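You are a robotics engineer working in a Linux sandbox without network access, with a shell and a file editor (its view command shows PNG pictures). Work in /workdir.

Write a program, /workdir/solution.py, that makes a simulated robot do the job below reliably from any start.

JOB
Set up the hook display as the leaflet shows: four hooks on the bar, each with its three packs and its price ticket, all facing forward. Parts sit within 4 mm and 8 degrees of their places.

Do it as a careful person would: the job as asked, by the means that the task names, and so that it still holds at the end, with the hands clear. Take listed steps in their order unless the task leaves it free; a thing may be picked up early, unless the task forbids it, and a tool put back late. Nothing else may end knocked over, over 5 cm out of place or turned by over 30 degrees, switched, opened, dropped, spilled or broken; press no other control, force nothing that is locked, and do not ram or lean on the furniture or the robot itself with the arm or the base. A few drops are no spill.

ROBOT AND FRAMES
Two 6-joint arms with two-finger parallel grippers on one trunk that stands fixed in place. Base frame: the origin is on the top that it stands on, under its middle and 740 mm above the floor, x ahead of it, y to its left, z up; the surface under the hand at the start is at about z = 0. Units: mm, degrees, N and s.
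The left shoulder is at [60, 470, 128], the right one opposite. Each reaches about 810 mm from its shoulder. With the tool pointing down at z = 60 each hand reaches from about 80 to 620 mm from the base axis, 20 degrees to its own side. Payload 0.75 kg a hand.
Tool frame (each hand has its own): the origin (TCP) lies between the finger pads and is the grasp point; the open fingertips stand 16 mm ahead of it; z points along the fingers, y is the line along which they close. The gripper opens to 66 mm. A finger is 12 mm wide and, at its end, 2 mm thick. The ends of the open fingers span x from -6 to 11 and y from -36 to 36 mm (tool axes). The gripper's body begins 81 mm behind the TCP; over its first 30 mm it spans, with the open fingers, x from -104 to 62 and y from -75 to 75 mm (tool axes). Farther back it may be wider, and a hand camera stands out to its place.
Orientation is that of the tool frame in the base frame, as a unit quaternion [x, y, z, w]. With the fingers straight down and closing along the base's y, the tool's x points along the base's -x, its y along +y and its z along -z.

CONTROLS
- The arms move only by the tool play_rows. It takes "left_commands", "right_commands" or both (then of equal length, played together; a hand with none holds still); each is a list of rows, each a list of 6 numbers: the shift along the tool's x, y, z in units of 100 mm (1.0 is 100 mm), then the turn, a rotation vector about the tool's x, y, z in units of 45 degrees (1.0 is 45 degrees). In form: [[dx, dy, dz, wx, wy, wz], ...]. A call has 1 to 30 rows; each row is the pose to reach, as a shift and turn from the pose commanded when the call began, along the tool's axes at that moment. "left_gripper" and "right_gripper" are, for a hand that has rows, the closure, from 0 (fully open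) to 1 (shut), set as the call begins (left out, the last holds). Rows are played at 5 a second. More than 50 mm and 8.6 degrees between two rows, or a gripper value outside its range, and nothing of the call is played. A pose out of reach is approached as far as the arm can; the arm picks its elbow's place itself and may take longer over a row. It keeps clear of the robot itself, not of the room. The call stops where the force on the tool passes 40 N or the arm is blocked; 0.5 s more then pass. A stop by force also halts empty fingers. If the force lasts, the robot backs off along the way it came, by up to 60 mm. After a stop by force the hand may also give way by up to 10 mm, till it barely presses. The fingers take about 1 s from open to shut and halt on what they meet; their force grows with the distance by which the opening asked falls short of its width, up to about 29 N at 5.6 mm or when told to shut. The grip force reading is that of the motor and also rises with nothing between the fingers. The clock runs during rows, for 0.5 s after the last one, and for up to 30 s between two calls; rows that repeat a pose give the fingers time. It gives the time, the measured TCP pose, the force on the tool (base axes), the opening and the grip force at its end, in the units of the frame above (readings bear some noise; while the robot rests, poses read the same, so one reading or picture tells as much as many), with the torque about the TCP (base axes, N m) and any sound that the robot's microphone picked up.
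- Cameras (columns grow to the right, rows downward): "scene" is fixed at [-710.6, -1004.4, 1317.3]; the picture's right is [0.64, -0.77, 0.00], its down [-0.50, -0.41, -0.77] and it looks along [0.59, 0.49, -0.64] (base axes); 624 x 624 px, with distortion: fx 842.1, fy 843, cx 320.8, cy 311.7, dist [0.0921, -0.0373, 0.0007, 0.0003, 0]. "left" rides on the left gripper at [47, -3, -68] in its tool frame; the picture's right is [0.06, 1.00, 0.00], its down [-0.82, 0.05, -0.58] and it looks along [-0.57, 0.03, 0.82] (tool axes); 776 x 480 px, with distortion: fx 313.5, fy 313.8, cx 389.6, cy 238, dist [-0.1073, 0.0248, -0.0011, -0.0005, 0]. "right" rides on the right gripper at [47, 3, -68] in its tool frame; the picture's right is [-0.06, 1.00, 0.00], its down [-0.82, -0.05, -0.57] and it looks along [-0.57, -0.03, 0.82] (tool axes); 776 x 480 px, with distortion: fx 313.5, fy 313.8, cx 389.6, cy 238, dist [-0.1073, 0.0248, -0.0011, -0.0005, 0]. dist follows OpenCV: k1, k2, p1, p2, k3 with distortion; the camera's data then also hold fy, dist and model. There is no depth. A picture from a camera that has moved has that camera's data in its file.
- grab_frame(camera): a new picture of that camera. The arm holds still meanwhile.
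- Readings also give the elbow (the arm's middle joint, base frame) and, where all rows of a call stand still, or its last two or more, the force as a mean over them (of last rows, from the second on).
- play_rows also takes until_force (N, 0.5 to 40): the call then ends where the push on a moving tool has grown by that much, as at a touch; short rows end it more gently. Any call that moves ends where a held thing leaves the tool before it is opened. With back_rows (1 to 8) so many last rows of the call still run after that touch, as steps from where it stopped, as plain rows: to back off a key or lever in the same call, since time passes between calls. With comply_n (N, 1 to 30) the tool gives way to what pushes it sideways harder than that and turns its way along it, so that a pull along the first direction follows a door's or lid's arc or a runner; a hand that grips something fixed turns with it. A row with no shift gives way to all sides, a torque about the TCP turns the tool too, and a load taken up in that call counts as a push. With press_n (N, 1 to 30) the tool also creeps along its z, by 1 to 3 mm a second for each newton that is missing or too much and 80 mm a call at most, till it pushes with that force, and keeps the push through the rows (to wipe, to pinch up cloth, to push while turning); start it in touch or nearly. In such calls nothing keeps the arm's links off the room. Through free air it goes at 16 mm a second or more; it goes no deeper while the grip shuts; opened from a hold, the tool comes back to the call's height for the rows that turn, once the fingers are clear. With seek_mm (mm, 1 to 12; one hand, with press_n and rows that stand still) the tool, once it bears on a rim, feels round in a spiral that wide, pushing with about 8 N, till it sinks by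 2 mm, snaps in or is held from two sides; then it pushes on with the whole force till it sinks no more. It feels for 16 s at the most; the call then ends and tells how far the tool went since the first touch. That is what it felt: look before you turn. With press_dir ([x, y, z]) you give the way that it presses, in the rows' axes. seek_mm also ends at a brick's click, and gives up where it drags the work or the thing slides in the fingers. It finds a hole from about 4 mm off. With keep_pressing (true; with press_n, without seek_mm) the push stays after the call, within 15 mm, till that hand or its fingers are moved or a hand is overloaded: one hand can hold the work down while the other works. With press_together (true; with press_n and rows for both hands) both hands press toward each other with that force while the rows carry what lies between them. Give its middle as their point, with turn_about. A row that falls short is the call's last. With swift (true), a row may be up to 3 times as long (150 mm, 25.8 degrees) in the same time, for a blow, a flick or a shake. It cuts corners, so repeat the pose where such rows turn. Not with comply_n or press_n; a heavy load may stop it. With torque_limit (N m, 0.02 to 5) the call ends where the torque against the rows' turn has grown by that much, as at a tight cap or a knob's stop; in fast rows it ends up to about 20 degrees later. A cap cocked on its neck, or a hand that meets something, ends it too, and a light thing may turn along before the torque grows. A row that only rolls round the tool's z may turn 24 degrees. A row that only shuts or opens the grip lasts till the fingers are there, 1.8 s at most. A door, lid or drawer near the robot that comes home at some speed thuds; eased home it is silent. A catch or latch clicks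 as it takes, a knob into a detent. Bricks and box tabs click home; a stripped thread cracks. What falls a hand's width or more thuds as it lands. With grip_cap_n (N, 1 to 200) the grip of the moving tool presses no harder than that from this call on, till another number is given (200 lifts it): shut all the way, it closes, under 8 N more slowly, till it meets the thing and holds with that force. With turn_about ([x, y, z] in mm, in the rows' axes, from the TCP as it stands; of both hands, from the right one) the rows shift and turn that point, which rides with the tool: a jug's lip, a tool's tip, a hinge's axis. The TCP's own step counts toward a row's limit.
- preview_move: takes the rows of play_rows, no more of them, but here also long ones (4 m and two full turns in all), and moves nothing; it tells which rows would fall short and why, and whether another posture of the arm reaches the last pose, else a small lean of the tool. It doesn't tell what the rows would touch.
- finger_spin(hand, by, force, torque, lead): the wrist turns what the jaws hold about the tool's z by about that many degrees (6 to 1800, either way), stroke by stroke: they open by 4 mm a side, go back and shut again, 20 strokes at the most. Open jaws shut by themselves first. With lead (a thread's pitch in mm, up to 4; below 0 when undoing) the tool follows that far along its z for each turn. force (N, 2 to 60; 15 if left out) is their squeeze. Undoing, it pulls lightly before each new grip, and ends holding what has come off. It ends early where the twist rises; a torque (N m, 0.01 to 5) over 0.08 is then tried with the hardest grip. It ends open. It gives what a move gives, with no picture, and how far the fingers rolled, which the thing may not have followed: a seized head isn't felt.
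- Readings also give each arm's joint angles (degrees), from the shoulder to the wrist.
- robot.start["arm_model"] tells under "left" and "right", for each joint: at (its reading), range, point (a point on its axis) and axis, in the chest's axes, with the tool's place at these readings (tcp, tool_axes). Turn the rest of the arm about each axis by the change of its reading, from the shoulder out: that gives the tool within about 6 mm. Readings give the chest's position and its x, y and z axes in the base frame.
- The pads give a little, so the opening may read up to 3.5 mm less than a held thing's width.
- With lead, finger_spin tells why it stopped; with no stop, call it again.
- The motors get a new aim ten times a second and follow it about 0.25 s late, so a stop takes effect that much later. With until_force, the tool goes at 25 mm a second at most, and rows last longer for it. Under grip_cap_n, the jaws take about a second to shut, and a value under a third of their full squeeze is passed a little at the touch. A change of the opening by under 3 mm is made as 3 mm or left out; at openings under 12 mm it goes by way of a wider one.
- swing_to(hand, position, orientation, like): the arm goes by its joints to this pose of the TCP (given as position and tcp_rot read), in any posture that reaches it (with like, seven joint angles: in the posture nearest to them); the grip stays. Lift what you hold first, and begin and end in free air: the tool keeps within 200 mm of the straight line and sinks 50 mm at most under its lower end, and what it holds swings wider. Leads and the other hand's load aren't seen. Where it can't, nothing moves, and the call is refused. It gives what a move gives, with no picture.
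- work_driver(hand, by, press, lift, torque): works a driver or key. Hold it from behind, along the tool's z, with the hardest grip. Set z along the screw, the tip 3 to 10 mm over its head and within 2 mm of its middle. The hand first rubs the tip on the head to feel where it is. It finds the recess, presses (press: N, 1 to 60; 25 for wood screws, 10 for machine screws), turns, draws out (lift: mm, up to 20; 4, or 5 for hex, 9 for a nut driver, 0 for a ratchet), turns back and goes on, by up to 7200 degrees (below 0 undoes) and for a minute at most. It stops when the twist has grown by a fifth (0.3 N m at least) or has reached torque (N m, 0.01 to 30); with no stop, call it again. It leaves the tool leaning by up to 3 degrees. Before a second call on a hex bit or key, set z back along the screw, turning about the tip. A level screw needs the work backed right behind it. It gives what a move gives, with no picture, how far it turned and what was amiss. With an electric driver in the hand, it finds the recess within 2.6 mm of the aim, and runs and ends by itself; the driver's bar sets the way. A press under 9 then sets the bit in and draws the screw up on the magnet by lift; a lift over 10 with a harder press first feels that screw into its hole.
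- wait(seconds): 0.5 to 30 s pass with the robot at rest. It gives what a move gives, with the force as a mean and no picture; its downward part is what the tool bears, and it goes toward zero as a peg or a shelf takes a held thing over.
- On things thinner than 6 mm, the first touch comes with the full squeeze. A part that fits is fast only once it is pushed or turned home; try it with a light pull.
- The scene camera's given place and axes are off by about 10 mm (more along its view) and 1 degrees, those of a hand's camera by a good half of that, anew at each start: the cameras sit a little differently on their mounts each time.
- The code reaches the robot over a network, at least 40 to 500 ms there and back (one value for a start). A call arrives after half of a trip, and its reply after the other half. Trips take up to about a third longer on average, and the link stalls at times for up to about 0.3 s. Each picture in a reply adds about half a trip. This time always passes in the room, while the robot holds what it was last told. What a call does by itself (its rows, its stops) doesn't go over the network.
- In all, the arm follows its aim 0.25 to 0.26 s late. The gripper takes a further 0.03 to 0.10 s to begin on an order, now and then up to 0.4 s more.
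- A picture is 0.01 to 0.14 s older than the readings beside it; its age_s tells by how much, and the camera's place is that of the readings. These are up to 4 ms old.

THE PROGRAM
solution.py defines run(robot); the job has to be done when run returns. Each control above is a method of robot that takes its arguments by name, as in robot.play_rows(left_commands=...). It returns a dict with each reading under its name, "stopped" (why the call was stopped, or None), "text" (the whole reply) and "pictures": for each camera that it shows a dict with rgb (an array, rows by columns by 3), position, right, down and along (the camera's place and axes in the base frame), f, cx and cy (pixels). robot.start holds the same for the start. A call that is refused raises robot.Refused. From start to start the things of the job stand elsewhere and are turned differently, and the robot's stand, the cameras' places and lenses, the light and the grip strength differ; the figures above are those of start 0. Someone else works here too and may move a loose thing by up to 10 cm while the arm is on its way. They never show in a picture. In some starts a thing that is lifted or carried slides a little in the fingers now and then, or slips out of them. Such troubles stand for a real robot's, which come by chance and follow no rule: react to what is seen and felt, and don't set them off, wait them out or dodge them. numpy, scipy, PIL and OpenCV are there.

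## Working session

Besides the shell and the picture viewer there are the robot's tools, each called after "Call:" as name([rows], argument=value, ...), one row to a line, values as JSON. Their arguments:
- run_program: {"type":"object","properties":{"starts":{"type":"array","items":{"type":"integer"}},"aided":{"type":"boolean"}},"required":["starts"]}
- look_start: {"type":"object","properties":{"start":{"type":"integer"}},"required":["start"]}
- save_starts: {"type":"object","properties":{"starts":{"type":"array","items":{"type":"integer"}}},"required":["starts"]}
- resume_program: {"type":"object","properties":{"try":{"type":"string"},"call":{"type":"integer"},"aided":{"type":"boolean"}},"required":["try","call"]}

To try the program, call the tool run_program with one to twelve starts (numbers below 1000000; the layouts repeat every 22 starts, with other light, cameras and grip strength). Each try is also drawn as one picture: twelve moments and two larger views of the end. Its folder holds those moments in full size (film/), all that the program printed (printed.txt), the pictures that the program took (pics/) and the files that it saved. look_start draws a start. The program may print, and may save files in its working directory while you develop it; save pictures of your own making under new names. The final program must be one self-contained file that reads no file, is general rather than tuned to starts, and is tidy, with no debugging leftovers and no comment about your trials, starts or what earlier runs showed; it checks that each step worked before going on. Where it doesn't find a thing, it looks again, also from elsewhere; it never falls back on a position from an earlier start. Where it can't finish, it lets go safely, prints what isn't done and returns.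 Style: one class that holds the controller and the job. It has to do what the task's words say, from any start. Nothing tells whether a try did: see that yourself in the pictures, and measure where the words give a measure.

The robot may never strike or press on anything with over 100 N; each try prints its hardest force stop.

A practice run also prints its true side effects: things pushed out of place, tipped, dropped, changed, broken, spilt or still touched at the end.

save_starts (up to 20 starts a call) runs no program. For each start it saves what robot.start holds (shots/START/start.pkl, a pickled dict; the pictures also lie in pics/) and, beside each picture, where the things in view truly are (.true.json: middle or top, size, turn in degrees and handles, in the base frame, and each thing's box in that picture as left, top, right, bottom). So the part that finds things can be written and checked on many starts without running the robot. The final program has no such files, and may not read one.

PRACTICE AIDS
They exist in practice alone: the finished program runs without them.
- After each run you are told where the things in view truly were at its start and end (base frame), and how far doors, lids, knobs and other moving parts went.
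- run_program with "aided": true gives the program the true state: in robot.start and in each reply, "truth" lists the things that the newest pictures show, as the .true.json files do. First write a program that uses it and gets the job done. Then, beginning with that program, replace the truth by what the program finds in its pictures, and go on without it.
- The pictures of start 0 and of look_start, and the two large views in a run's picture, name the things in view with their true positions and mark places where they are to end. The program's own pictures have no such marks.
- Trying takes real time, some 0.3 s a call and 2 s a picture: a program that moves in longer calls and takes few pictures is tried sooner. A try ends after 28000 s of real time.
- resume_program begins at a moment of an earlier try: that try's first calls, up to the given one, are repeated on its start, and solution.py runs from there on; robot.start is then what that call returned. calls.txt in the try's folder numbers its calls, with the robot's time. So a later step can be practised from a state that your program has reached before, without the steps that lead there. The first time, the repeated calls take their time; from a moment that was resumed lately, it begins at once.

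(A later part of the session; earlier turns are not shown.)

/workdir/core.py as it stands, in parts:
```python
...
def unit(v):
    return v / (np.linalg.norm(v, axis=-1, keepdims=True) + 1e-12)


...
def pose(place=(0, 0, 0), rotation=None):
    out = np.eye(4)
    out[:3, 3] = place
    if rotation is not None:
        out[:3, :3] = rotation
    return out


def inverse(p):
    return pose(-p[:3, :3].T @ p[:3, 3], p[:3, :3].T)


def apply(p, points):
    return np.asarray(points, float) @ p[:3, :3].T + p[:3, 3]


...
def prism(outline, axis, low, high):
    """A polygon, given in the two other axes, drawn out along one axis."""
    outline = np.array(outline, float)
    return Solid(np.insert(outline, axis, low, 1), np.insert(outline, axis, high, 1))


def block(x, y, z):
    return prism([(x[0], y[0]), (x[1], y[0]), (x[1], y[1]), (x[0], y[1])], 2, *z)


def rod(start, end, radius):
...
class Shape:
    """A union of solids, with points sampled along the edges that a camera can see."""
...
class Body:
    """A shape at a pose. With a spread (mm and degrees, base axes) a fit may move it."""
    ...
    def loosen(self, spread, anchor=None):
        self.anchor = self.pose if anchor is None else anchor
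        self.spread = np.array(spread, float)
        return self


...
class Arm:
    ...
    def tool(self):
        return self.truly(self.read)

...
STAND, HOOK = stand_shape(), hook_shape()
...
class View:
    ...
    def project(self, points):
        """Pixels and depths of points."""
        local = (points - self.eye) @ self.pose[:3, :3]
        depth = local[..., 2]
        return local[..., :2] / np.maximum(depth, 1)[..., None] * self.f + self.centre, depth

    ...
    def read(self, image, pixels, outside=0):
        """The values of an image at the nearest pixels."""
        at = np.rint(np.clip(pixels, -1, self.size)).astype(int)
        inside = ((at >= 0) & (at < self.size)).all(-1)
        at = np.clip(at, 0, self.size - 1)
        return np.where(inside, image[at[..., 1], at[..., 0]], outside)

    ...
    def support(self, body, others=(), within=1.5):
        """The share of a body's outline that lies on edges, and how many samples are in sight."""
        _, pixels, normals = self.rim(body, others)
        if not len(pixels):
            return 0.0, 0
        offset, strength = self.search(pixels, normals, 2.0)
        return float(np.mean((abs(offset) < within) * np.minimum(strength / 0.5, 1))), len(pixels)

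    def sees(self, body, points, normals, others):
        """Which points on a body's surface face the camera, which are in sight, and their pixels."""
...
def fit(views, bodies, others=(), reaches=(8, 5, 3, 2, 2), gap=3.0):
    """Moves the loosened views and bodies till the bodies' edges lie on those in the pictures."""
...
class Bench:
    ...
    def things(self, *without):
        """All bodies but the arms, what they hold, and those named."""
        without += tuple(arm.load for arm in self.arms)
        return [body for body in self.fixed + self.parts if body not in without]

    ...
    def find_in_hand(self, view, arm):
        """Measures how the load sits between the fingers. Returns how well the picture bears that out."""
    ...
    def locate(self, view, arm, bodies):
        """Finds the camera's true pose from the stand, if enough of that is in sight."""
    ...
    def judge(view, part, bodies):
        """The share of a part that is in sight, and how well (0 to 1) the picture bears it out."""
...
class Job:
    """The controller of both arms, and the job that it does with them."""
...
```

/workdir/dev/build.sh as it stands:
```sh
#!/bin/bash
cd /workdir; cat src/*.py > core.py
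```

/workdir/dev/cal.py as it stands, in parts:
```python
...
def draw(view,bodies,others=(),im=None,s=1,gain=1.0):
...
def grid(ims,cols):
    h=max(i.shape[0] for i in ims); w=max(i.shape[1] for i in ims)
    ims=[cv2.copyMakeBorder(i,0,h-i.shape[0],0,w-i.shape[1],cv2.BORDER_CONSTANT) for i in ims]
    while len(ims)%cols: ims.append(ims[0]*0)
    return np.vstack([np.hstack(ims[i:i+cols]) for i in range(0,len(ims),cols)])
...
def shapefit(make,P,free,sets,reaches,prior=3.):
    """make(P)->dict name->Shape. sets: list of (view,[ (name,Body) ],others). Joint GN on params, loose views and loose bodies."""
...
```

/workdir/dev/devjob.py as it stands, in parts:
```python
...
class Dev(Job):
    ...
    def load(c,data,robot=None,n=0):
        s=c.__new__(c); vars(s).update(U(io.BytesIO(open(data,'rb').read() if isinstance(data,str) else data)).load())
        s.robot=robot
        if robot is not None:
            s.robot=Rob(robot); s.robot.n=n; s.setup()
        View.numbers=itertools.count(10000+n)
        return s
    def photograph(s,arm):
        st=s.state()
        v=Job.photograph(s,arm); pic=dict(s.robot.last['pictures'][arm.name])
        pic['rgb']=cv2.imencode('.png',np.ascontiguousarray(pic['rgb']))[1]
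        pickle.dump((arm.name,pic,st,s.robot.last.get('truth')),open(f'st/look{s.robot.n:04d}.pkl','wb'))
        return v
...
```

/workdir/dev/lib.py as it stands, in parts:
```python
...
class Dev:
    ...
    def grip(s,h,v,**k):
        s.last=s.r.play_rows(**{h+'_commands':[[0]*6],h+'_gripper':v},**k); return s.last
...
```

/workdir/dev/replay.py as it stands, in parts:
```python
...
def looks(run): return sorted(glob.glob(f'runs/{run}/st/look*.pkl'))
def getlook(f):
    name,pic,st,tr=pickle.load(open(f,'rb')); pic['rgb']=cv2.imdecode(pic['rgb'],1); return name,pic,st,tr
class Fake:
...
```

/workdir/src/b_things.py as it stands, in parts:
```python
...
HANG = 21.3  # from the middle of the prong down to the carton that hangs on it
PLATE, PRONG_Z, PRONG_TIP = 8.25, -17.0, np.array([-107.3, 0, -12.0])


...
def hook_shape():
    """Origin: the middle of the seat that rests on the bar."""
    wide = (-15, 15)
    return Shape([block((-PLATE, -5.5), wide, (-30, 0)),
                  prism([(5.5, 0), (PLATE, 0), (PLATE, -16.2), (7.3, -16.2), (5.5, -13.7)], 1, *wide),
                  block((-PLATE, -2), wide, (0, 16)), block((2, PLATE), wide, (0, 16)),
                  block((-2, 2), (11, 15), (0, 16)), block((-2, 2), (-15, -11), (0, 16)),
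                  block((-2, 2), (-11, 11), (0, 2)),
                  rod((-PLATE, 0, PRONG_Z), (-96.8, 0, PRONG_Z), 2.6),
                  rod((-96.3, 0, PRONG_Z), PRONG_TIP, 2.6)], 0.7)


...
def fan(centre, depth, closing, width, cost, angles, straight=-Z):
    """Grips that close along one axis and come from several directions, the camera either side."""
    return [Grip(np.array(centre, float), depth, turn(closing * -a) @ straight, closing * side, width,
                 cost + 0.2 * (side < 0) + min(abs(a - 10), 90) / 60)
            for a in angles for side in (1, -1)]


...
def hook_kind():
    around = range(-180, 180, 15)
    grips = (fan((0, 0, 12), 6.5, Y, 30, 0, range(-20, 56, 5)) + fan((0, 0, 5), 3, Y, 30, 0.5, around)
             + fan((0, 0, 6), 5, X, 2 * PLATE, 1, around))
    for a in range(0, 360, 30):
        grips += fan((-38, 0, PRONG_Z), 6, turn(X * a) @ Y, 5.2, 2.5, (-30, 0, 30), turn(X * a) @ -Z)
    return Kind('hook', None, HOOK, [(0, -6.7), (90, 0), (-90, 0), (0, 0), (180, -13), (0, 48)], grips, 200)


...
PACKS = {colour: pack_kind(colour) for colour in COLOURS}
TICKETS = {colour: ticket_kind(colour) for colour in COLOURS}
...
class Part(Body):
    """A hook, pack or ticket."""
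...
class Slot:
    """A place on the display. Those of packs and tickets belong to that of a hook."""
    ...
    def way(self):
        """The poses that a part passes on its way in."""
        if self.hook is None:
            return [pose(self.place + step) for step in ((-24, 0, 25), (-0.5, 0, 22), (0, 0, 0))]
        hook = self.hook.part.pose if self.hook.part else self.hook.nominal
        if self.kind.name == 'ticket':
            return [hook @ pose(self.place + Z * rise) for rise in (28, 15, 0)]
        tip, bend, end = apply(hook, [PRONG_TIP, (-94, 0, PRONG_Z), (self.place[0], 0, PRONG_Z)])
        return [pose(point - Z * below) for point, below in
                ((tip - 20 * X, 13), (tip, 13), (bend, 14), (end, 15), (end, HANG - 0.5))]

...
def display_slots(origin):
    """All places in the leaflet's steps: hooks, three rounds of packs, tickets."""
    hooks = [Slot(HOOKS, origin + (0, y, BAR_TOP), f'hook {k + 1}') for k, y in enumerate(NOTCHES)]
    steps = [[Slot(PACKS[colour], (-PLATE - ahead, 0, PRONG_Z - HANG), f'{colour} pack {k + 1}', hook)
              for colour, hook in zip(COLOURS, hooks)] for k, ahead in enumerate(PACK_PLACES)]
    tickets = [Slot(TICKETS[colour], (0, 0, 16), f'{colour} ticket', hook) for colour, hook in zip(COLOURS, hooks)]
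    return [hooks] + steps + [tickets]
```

View /workdir/tmp/m.jpg

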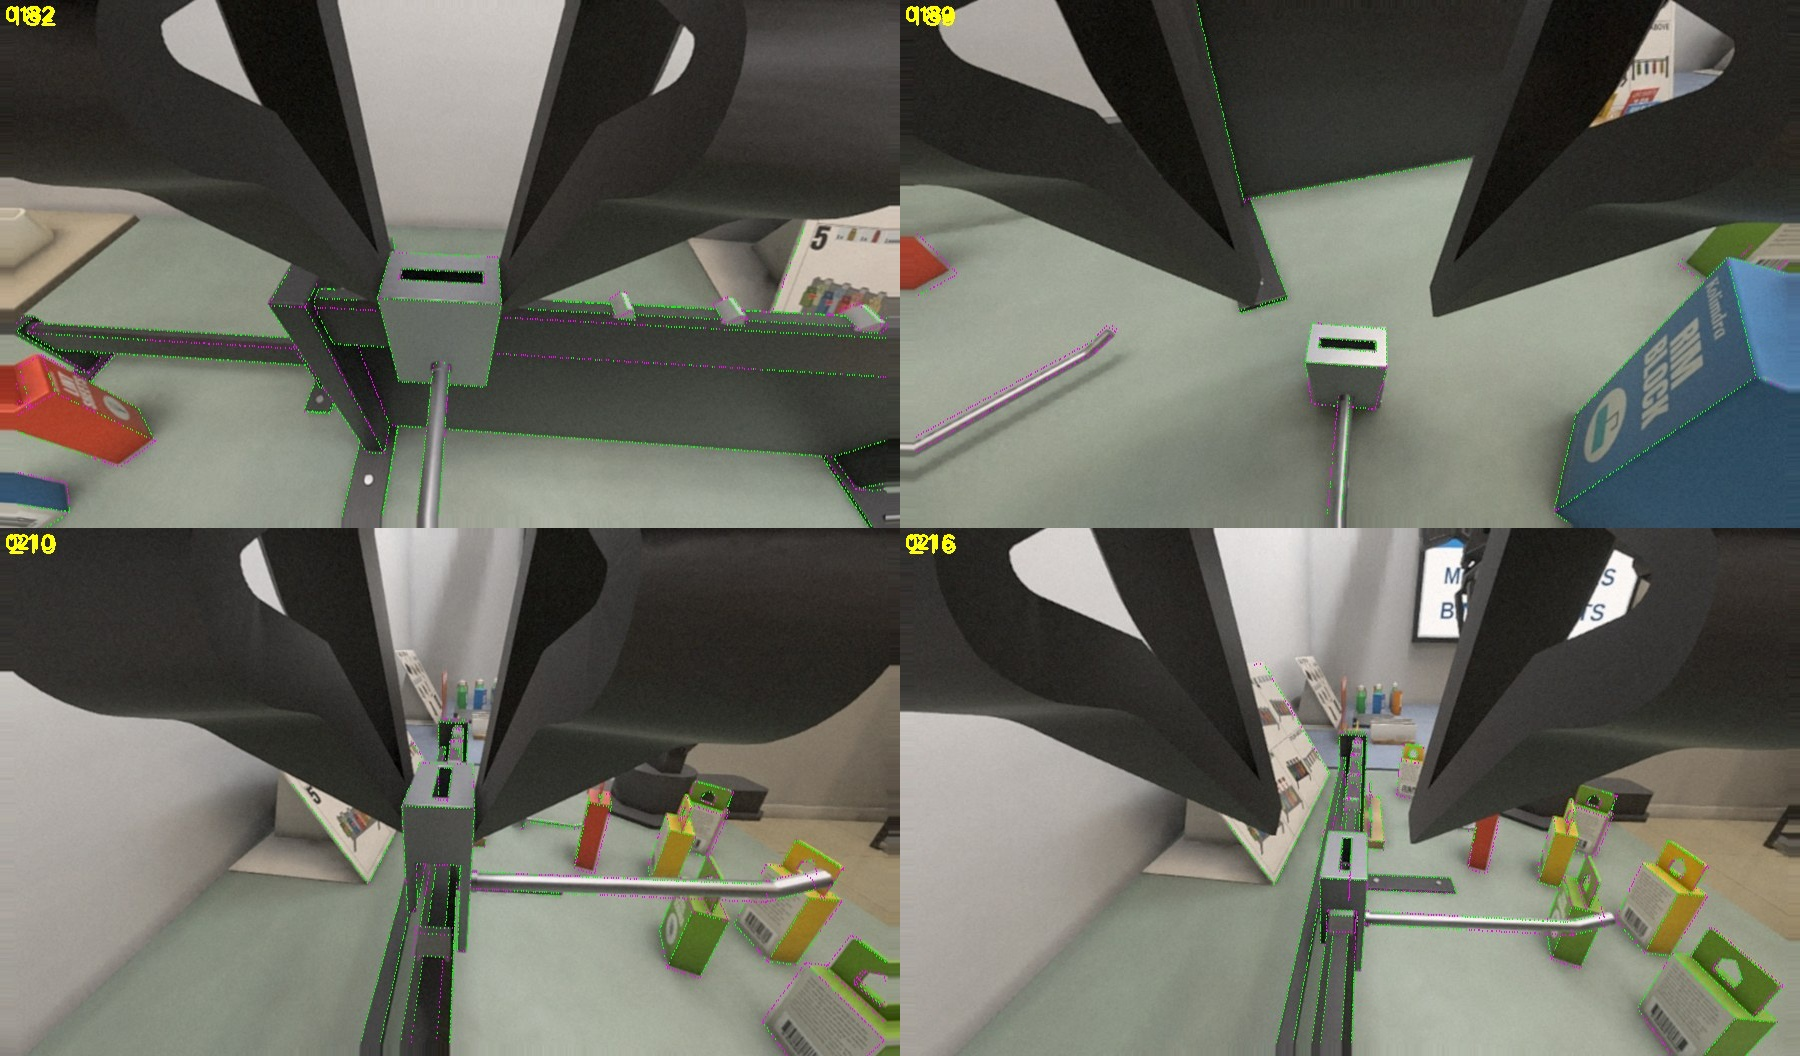

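```bash
cd /workdir && sed -n 50,70p dev/cal.py; cat > dev/hookfit.py <<'E'
from devjob import *
from replay import *
from cal import shapefit
def make(P):
    g=type('g',(),P); wide=(-g.w,g.w)
    return {'h':Shape([block((-g.pl, -g.pi), wide, (g.pb, 0)),
                  prism([(g.pi, 0), (g.pl, 0), (g.pl, g.bb), (7.3, g.bb), (g.pi, g.bb+2.5)], 1, *wide),
                  block((-g.pl, -g.sx), wide, (0, g.top)), block((g.sx, g.pl), wide, (0, g.top)),
                  block((-g.sx, g.sx), (g.sy, g.w), (0, g.top)), block((-g.sx, g.sx), (-g.w, -g.sy), (0, g.top)),
                  block((-g.sx, g.sx), (-g.sy, g.sy), (0, 2)),
                  rod((-g.pl, 0, g.z0), (g.bx-.5, 0, g.z1), g.r),
                  rod((g.bx, 0, g.z1), (g.tx,0,g.tz), g.r)], 0.7)}
P=dict(w=15,pl=8.25,pi=5.5,pb=-30,bb=-16.2,sx=2,sy=11,top=16,z0=-17,z1=-17,bx=-96.3,tx=-107.3,tz=-12,r=2.6)
sets=[]
for n in (141,144,201,203,210,213,159,162,180,182,227,229):
    name,pic,st,tr=getlook(f'runs/012_start0/st/look{n:04d}.pkl'); s=Dev.load(st); arm=s.arms[name=='right']
    s.robot=Fake(); s.robot.pic=pic; v=Job.photograph(s,arm); s.bench.find_in_hand(v,arm); v.pose=arm.mount
    b=Body(HOOK,inverse(arm.grip.tool)).loosen([2,.5,2,2,2,2]); sets.append((v,[('h',b)],[]))
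r=shapefit(make,P,[k for k in P if k not in('w',)],sets,(3,2,2,1.5,1.5,1.5))
print(r, {k:round(float(v),2) for k,v in P.items()})
ims=[draw(v,[bs[0][1]],s=2,gain=1.3)[380:900,700:1700] for v,bs,_ in (sets[0],sets[3],sets[4],sets[9])]
cv2.imwrite('tmp/m.jpg',grid(ims,2))
E
python dev/hookfit.py
```

```text
                sl=np.c_[nr,-((px-v.centre)*nr).sum(1)/v.f]@v.pose[:3,:3].T*(v.f/dep)[:,None]
                rows=[(slot[id(it)],sg*np.c_[sl,np.radians(np.cross(pts-apply(it.pose,it.pivot),sl))]) for it,sg in((v,-1),(b,1)) if it.spread is not None]
                if free: rows.append((slice(0,len(free)),np.array([(d[n][idx]@b.pose[:3,:3].T*sl).sum(1) for d in dS]).T))
                for k,a in rows:
                    g[k]+=a.T@(w*off)
                    for j,c in rows: H[k,j]+=a.T@(w[:,None]*c)
        x=np.linalg.solve(H,g)
        for i,k in enumerate(free): P[k]+=x[i]
        for it in loose: it.pose=nudged(it.pose,x[slot[id(it)]],apply(it.pose,it.pivot))
    sd=np.sqrt(np.diag(np.linalg.inv(H)))
    print('med',np.median(np.abs(tot)).round(2),', '.join(f'{k}={P[k]:.2f}({sd[i]:.2f})' for i,k in enumerate(free)))
    S=make(P)
    for v,bs,ot in sets:
        for n,b in bs: b.shape=S[n]
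med 0.24 pl=8.16(0.01), pi=5.50(0.02), pb=-29.93(0.10), bb=-17.40(0.15), sx=1.96(0.01), sy=10.65(0.03), top=15.83(0.05), z0=-17.19(0.06), z1=-15.62(0.09), bx=-94.25(0.27), tx=-105.99(0.34), tz=-10.81(0.15), r=2.55(0.01)
None {'w': 15.0, 'pl': 8.16, 'pi': 5.5, 'pb': -29.93, 'bb': -17.4, 'sx': 1.96, 'sy': 10.65, 'top': 15.83, 'z0': -17.19, 'z1': -15.62, 'bx': -94.25, 'tx': -105.99, 'tz': -10.81, 'r': 2.55}
```

View /workdir/tmp/m.jpg

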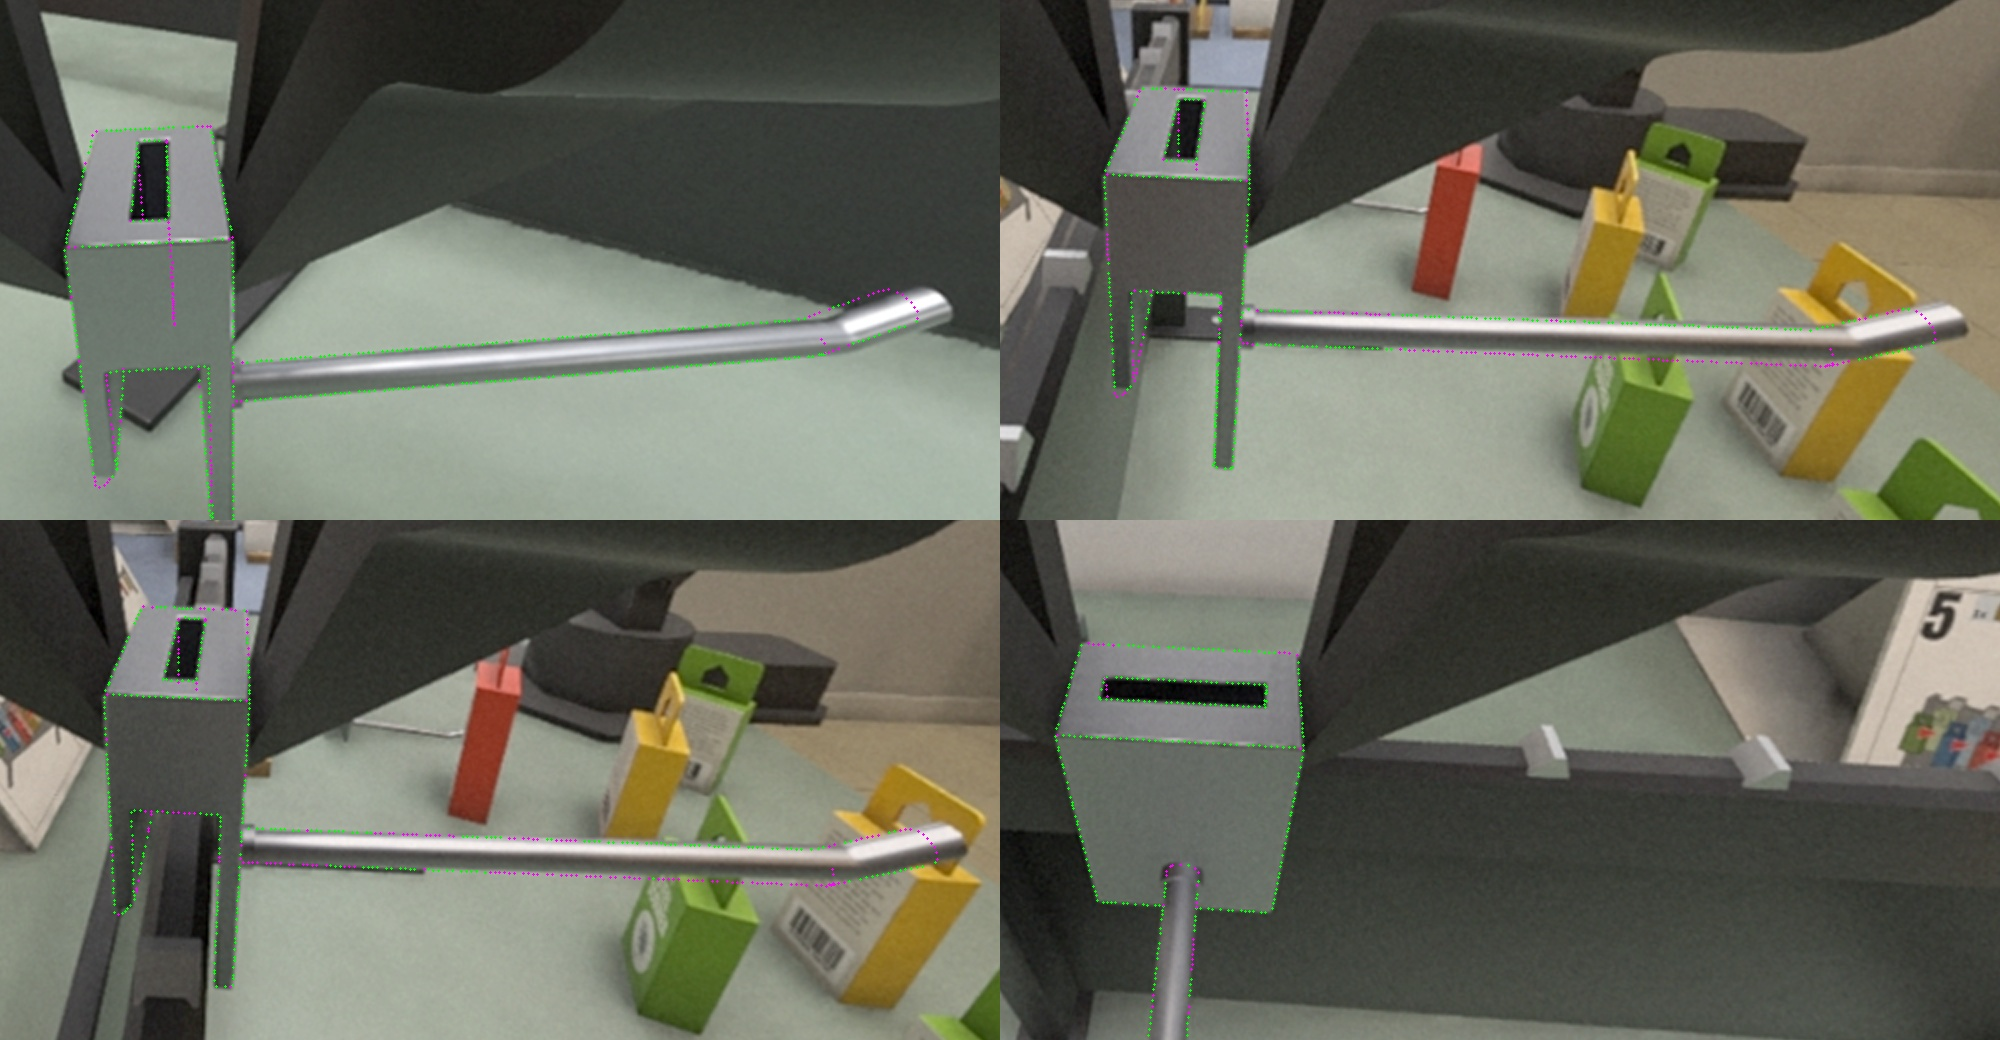

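```bash
cd /workdir && sed -i 's/bb=-16.2,sx=2,sy=11,top=16,z0=-17,z1=-17,bx=-96.3,tx=-107.3,tz=-12,r=2.6/bb=-16,sx=2,sy=10.7,top=16,z0=-17,z1=-14.5,bx=-97,tx=-108,tz=-9.5,r=2.4/' dev/hookfit.py && sed -i 's/s.bench.find_in_hand(v,arm); v.pose=arm.mount/v.pose=arm.mount; arm.grip.tool=inverse(inverse(arm.grip.tool))/; s/sets.append((v,\[(.h.,b)\],\[\]))/b.shape=make(P)["h"]; b.pivot=np.zeros(3); hunt(v,b.loosen([2,.5,2,3,3,3]),[b]); sets.append((v,[("h",b)],[]))/' dev/hookfit.py && python dev/hookfit.py
```

```text
med 0.21 pl=8.15(0.01), pi=5.45(0.02), pb=-30.11(0.09), bb=-17.08(0.15), sx=1.98(0.01), sy=10.60(0.03), top=15.65(0.04), z0=-17.29(0.05), z1=-14.73(0.08), bx=-96.67(0.19), tx=-108.77(0.20), tz=-9.84(0.10), r=2.53(0.01)
None {'w': 15.0, 'pl': 8.15, 'pi': 5.45, 'pb': -30.11, 'bb': -17.08, 'sx': 1.98, 'sy': 10.6, 'top': 15.65, 'z0': -17.29, 'z1': -14.73, 'bx': -96.67, 'tx': -108.77, 'tz': -9.84, 'r': 2.53}
```

View /workdir/tmp/m.jpg

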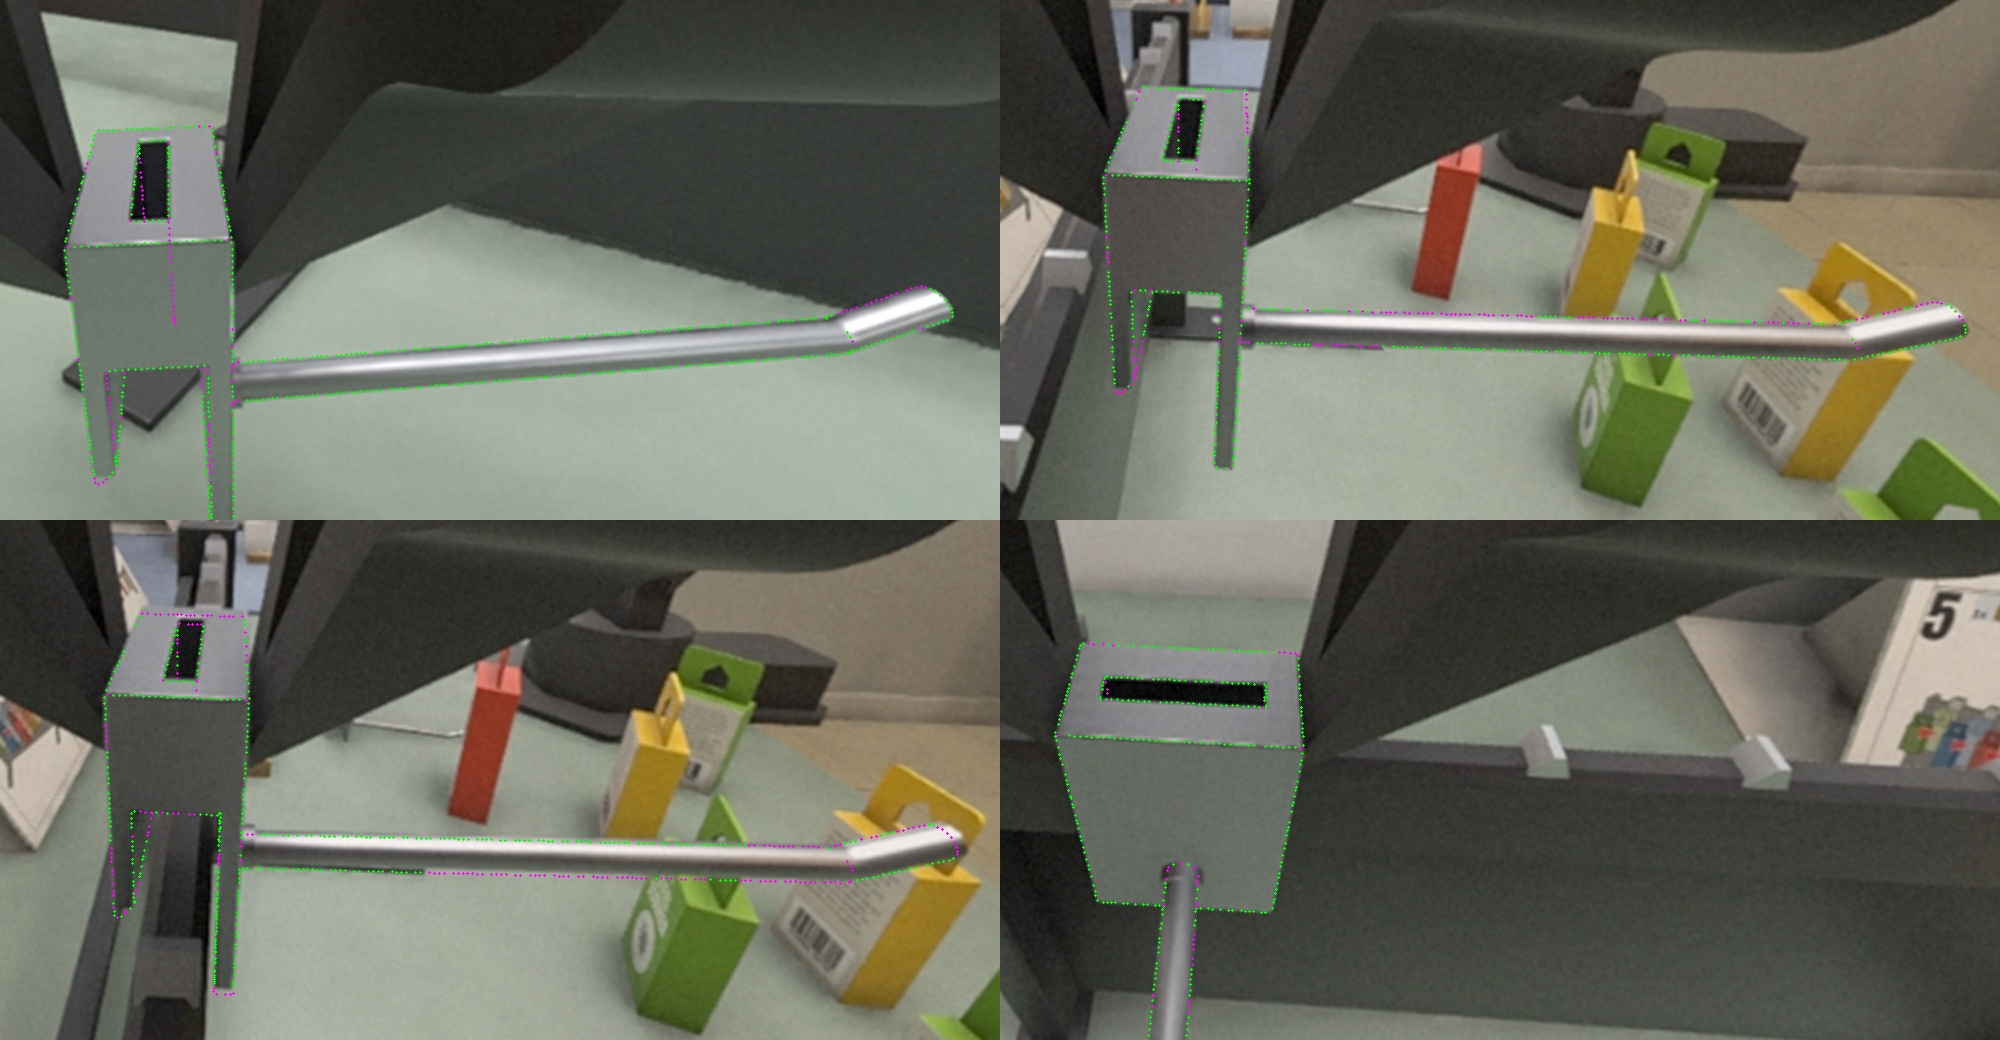

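View /workdir/runs/012_start0/film.png

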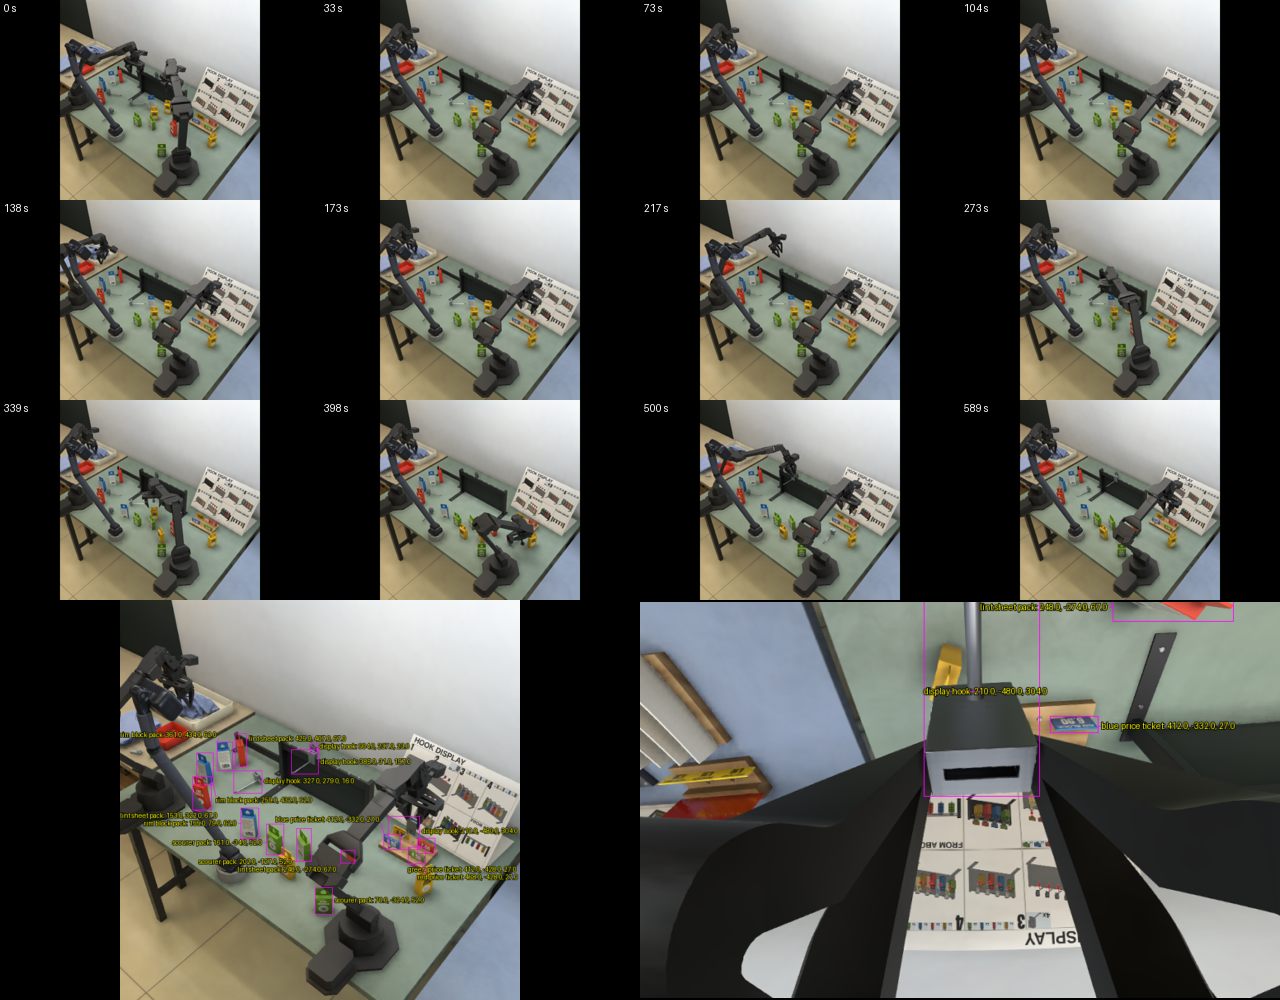

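```bash
cd /workdir && grep -v '^     [+-]' runs/012_start2/log.txt | grep -v 'settle\|carry' | cut -c1-200 | grep -v ' look ' | head -60; grep -c ' look ' runs/012_start2/log.txt; grep -B3 -A3 '^     -' runs/012_start2/log.txt | cut -c1-150 | head -60
```

```text
[10 t19 r25 c7] ready True [436.1 -22.6  -0. ] [array([-6.1,  1.3, 12.5, -0.4,  0.2, -0.5]), array([ 8.3, -0. ,  4.5, -0.1, -0.1,  0.4])]
[44 t143 r176 c61] MOVE left blue pack [271.6  15.3  61.1] -> [ 81.1 147.4  91.7] cost 1.0 approach [ 0.3  0.  -1. ] closing [0. 1. 0.] plan 1.0s
[52 t157 r193 c62]   took blue pack w 44.8
[60 t170 r209 c63]   PUT blue pack [ 80.  146.   60.8] err [-1.1 -1.4 -1.2 -0.1 -0.   1.6] seen True | true rim block pack [79.0, 154.0, 62.0] yaw -66.0 tilt 0
[60 t170 r210 c64] MOVE right yellow pack [ 304.8 -155.2   55.6] -> [ 131.1 -227.6   81.7] cost 2.1 approach [ 0.  0. -1.] closing [-0. -1. -0.] plan 1.0s
[70 t190 r230 c65]   took yellow pack w 46.5
[78 t204 r249 c66]   PUT yellow pack [ 130.7 -227.1   58.2] err [-0.4  0.6  1.2  0.1  0.4 -0.1] seen True | true scourer pack [156.0, -113.0, 52.0] yaw -72.0 tilt 0
[78 t204 r257 c74] MOVE right green pack [227.6 -89.3  51.6] -> [231.1 -52.6  71.7] cost 2.2 approach [ 0.3  0.  -1. ] closing [0. 1. 0.] plan 7.4s
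[87 t228 r280 c76]   took green pack w 48.5
[94 t238 r294 c77]   PUT green pack [228.6 -52.2  52.6] err [-2.6  0.4  0.6  0.  -0.2 -0.2] seen True | true scourer pack [229.0, -47.0, 52.0] yaw -78.0 tilt 0
[94 t238 r299 c82] MOVE right green pack [228.6 -52.2  52.6] -> [231.1 -27.6  71.7] cost 1.9 approach [ 0.3  0.  -1. ] closing [0. 1. 0.] plan 5.1s
[102 t252 r314 c83]   took green pack w 48.5
[109 t261 r326 c84]   PUT green pack [231.1 -27.2  51.2] err [-0.1  0.5 -0.8 -0.4 -0.3  0.3] seen True | true scourer pack [228.0, -20.0, 52.0] yaw -55.0 tilt 0
[109 t261 r330 c88] MOVE right green pack [231.1 -27.2  51.2] -> [256.1 -27.6  71.7] cost 2.8 approach [ 0.  0. -1.] closing [-0. -1. -0.] plan 4.2s
[118 t281 r349 c89]   took green pack w 48.5
[125 t290 r362 c90]   PUT green pack [255.2 -26.9  51.6] err [-1.   0.7 -0.4  0.1  0.3 -0.6] seen True | true scourer pack [255.0, -20.0, 52.0] yaw -87.0 tilt 0
[125 t290 r369 c97] MOVE right green pack [255.2 -26.9  51.6] -> [231.1 -27.6  71.7] cost 2.1 approach [ 0.  0. -1.] closing [0. 1. 0.] plan 7.1s
[134 t313 r391 c98]   took green pack w 48.5
[141 t323 r404 c99]   PUT green pack [229.7 -26.7  51.5] err [-1.4  1.  -0.5  0.1 -0.3 -0.4] seen True | true scourer pack [229.0, -19.0, 52.0] yaw -142.0 tilt 0
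[141 t323 r411 c106] MOVE right green pack [229.7 -26.7  51.5] -> [231.1 -27.6  71.7] cost 1.7 approach [ 0.  0. -1.] closing [-0. -1. -0.] plan 7.0s
[149 t345 r433 c107]   took green pack w 48.5
[156 t354 r445 c108]   PUT green pack [230.5 -27.6  51.7] err [-0.6  0.  -0.3 -0.   0.1 -0.2] seen True | true scourer pack [230.0, -20.0, 52.0] yaw -80.0 tilt 0
[156 t354 r452 c115] MOVE right green pack [230.5 -27.6  51.7] -> [231.1 -52.6  71.7] cost 1.9 approach [ 0.3  0.  -1. ] closing [0. 1. 0.] plan 6.8s
[165 t376 r472 c116]   took green pack w 48.5
[172 t384 r483 c117]   PUT green pack [228.2 -52.6  53.2] err [-3.   0.   1.2  0.1 -0.2 -0.3] seen True | true scourer pack [229.0, -47.0, 52.0] yaw -76.0 tilt 0
[172 t384 r488 c122] MOVE right green pack [228.2 -52.6  53.2] -> [231.1 -27.6  71.7] cost 1.9 approach [ 0.3  0.  -1. ] closing [0. 1. 0.] plan 5.0s
[181 t400 r504 c123]   took green pack w 48.5
[188 t408 r514 c124]   PUT green pack [230.  -26.3  51.8] err [-1.1  1.3 -0.2 -0.1  0.1  0.5] seen True | true scourer pack [230.0, -19.0, 52.0] yaw -58.0 tilt 0
[188 t408 r520 c129] MOVE right green pack [230.  -26.3  51.8] -> [256.1  -2.6  71.7] cost 3.1 approach [ 0.  0. -1.] closing [-0. -1. -0.] plan 5.0s
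[197 t429 r541 c130]   took green pack w 48.5
[204 t438 r552 c131]   PUT green pack [256.9  -2.8  51.5] err [ 0.8 -0.1 -0.5  0.4  0.1 -1.2] seen True | true scourer pack [257.0, 5.0, 52.0] yaw -107.0 tilt 0
[204 t438 r553 c132] MOVE right green pack [256.9  -2.8  51.5] -> [231.1 -27.6  71.7] cost 1.9 approach [ 0.3  0.  -1. ] closing [0. 1. 0.] plan 0.9s
[213 t455 r571 c133]   took green pack w 48.5
[220 t464 r583 c134]   PUT green pack [229.7 -27.1  51.5] err [-1.4  0.5 -0.5 -0.1  0.1  0.3] seen True | true scourer pack [229.0, -20.0, 52.0] yaw -59.0 tilt 0
[220 t464 r588 c139] MOVE right green pack [229.7 -27.1  51.5] -> [231.1 -27.6  71.7] cost 1.5 approach [ 0.  0. -1.] closing [0. 1. 0.] plan 5.1s
[228 t480 r604 c141]   took green pack w 48.5
[235 t492 r618 c142]   PUT green pack [230.8 -25.8  51.7] err [-0.4  1.8 -0.3  0.2 -0.4  0.1] seen True | true scourer pack [230.0, -19.0, 52.0] yaw -156.0 tilt 0
73
     + red pack [ 340.8 -492.3   63.5] rest=0 yaw=158
     + yellow pack [ 209.5 -286.    56.7] rest=0 yaw=80
     + yellow pack [ 304.4 -152.2   57.1] rest=0 yaw=-134
     - yellow pack [ 304.2 -152.7   56.3]
[17 t44 r53 c17] look left 4.0s loc=1 [ 0.3  1.1 -0.8 -0.3  0.3 -0.1] unseen=638
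     + red pack [591.9 259.8  66.8] rest=0 yaw=-16
     + hook [635.6 111.7  20.7] rest=0 yaw=116
```

```bash
cd /workdir && python - <<'E'
def sub(f,a,b):
    s=open(f).read(); assert s.count(a)==1,(f,a,s.count(a)); open(f,'w').write(s.replace(a,b))
f='src/b_things.py'
sub(f,"PLATE, PRONG_Z, PRONG_TIP = 8.25, -17.0, np.array([-107.3, 0, -12.0])\n",
"""PLATE = 8.2  # from the middle of a hook's head to its front
PRONG = np.array([(-PLATE, 0, -17.2), (-96.7, 0, -14.3), (-108.3, 0, -9.6)])  # root, bend and tip


def on_prong(ahead):
    \"\"\"The middle of the prong, so far in front of the plate.\"\"\"
    return PRONG[0] + unit(PRONG[1] - PRONG[0]) * ahead
""")
sub(f,"""                  block((-2, 2), (11, 15), (0, 16)), block((-2, 2), (-15, -11), (0, 16)),
                  block((-2, 2), (-11, 11), (0, 2)),
                  rod((-PLATE, 0, PRONG_Z), (-96.8, 0, PRONG_Z), 2.6),
                  rod((-96.3, 0, PRONG_Z), PRONG_TIP, 2.6)], 0.7)""",
"""                  block((-2, 2), (10.7, 15), (0, 16)), block((-2, 2), (-15, -10.7), (0, 16)),
                  block((-2, 2), (-10.7, 10.7), (0, 2)),
                  rod(PRONG[0], PRONG[1] - X / 2, 2.5), rod(PRONG[1], PRONG[2], 2.5)], 0.7)""")
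sub(f,"fan((-38, 0, PRONG_Z), 6,","fan(on_prong(30), 6,")
sub(f,"[(0, -6.7), (90, 0)","[(0, -8.7), (90, 0)")
sub(f,"""        tip, bend, end = apply(hook, [PRONG_TIP, (-94, 0, PRONG_Z), (self.place[0], 0, PRONG_Z)])
""","""        tip, bend, end = apply(hook, [PRONG[2], PRONG[1], self.place + Z * HANG])
""")
sub(f,"Slot(PACKS[colour], (-PLATE - ahead, 0, PRONG_Z - HANG),","Slot(PACKS[colour], on_prong(ahead) - Z * HANG,")
E
dev/build.sh; cat > dev/tick.py <<'E'
from devjob import *
from replay import *
ims=[]
for run in sys.argv[1:]:
  k=0
  for f in looks(run)[3:34]:
    name,pic,st,tr=getlook(f); s=Dev.load(st)
    if s.bench is None or name!='right': continue
    arm=s.arms[1]; s.robot=Fake(); s.robot.pic=pic; v=Job.photograph(s,arm); v.pose=arm.tool@arm.mount; B=s.bench
    B.locate(v,arm,B.things())
    at=B.fixtures['rack'].pose@pose((-28,48,17)); p=Part(TICKETS['blue'],at); bodies=[b for b in B.things() if np.linalg.norm(b.middle-p.middle)>15]
    d=np.linalg.norm(p.middle-v.eye)
    if d>520 or B.judge(v,p,bodies)[0]<.6: continue
    fit([v],[p.loosen([2.5,2.5,1,1,2,1.5])],bodies,(6,4,2,2))
    fa,seen,px=v.sees(p,p.kind.skin,p.kind.normals,bodies)
    print(run,f[-8:-4],round(d),'judge',np.round(B.judge(v,p,bodies),2),'sup',v.support(p,bodies),'paint',v.read(v.paint['blue'],px[seen]).mean().round(2))
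    c=v.project(p.middle)[0].astype(int); im=cv2.getRectSubPix(v.rgb,(120,80),tuple(map(float,c)))[:,:,::-1]; pm=cv2.getRectSubPix(v.paint['blue'].astype(np.uint8)*255,(120,80),tuple(map(float,c)))
    k+=1
    if k<=4: ims.append(cv2.resize(np.vstack([im,cv2.cvtColor(pm,cv2.COLOR_GRAY2BGR)]),None,fx=3,fy=3,interpolation=cv2.INTER_NEAREST))
    hsv=cv2.cvtColor(v.smooth/255,cv2.COLOR_RGB2HSV); q=v.read(hsv[:,:,0],px[seen]),v.read(hsv[:,:,1],px[seen]),v.read(hsv[:,:,2],px[seen])
    print('    ',[np.percentile(x,[10,50,90]).round(2).tolist() for x in np.array(q,float)])
cv2.imwrite('tmp/m.jpg',grid(ims,4))
E
python dev/tick.py 012_start0 012_start2
```

```text
012_start0 0013 363 judge [0.9 0.9] sup (1.0, 45) paint 0.23
     [[28.03, 213.57, 229.18], [0.05, 0.15, 0.42], [0.45, 0.59, 0.75]]
012_start0 0015 322 judge [1.  0.3] sup (0.8625970482826233, 44) paint 0.06
     [[215.47, 216.75, 221.11], [0.13, 0.23, 0.29], [0.62, 0.69, 0.73]]
012_start0 0049 442 judge [1.  0.6] sup (0.7621057629585266, 34) paint 0.3
     [[19.51, 207.52, 217.88], [0.06, 0.28, 0.36], [0.38, 0.72, 0.78]]
012_start0 0082 353 judge [0.9 0.9] sup (0.9798847436904907, 50) paint 0.52
     [[43.13, 210.93, 216.15], [0.04, 0.31, 0.49], [0.41, 0.54, 0.72]]
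012_start0 0084 249 judge [1. 1.] sup (0.96875, 64) paint 0.94
     [[212.27, 213.08, 213.97], [0.32, 0.47, 0.5], [0.74, 0.78, 0.89]]
012_start2 0013 420 judge [0.9 0.8] sup (0.9307760000228882, 40) paint 0.61
     [[208.31, 213.37, 222.01], [0.04, 0.37, 0.53], [0.32, 0.44, 0.59]]
012_start2 0031 461 judge [1.  0.7] sup (0.8965503573417664, 35) paint 0.44
     [[133.71, 214.78, 230.56], [0.08, 0.29, 0.39], [0.28, 0.51, 0.58]]
012_start2 0033 270 judge [0.9 0.8] sup (0.9168663024902344, 52) paint 0.08
     [[28.14, 31.02, 218.37], [0.12, 0.26, 0.31], [0.34, 0.42, 0.5]]
012_start2 0035 446 judge [0.9 0.7] sup (0.9621124267578125, 33) paint 0.21
     [[17.29, 216.52, 326.32], [0.05, 0.13, 0.36], [0.42, 0.55, 0.62]]
012_start2 0064 387 judge [0.9 0.9] sup (1.0, 70) paint 0.3
     [[27.46, 221.13, 246.95], [0.05, 0.21, 0.48], [0.35, 0.46, 0.6]]
012_start2 0081 441 judge [0.9 0.8] sup (0.9729729890823364, 37) paint 0.55
     [[208.5, 212.76, 227.87], [0.05, 0.33, 0.56], [0.33, 0.42, 0.54]]
012_start2 0083 412 judge [0.9 0.8] sup (0.930232584476471, 43) paint 0.59
     [[207.14, 210.64, 220.8], [0.08, 0.34, 0.63], [0.36, 0.49, 0.63]]
012_start2 0087 400 judge [0.9 0.3] sup (0.34788909554481506, 44) paint 0.11
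     [[80.65, 82.3, 201.5], [0.52, 0.74, 0.77], [0.18, 0.18, 0.31]]
012_start2 0094 402 judge [0.8 0.9] sup (0.9846153855323792, 65) paint 0.66
     [[203.62, 210.06, 216.26], [0.06, 0.47, 0.7], [0.34, 0.48, 0.67]]
012_start2 0096 430 judge [0.9 0.8] sup (0.95652174949646, 69) paint 0.63
     [[206.25, 211.07, 218.66], [0.05, 0.4, 0.67], [0.31, 0.41, 0.56]]
012_start2 0098 402 judge [0.8 0.9] sup (0.8823529481887817, 68) paint 0.67
     [[206.12, 209.95, 217.7], [0.07, 0.44, 0.7], [0.36, 0.5, 0.69]]
012_start2 0102 394 judge [0.7 0.9] sup (0.9473684430122375, 57) paint 0.64
     [[164.24, 209.95, 217.24], [0.04, 0.45, 0.69], [0.32, 0.44, 0.61]]
```

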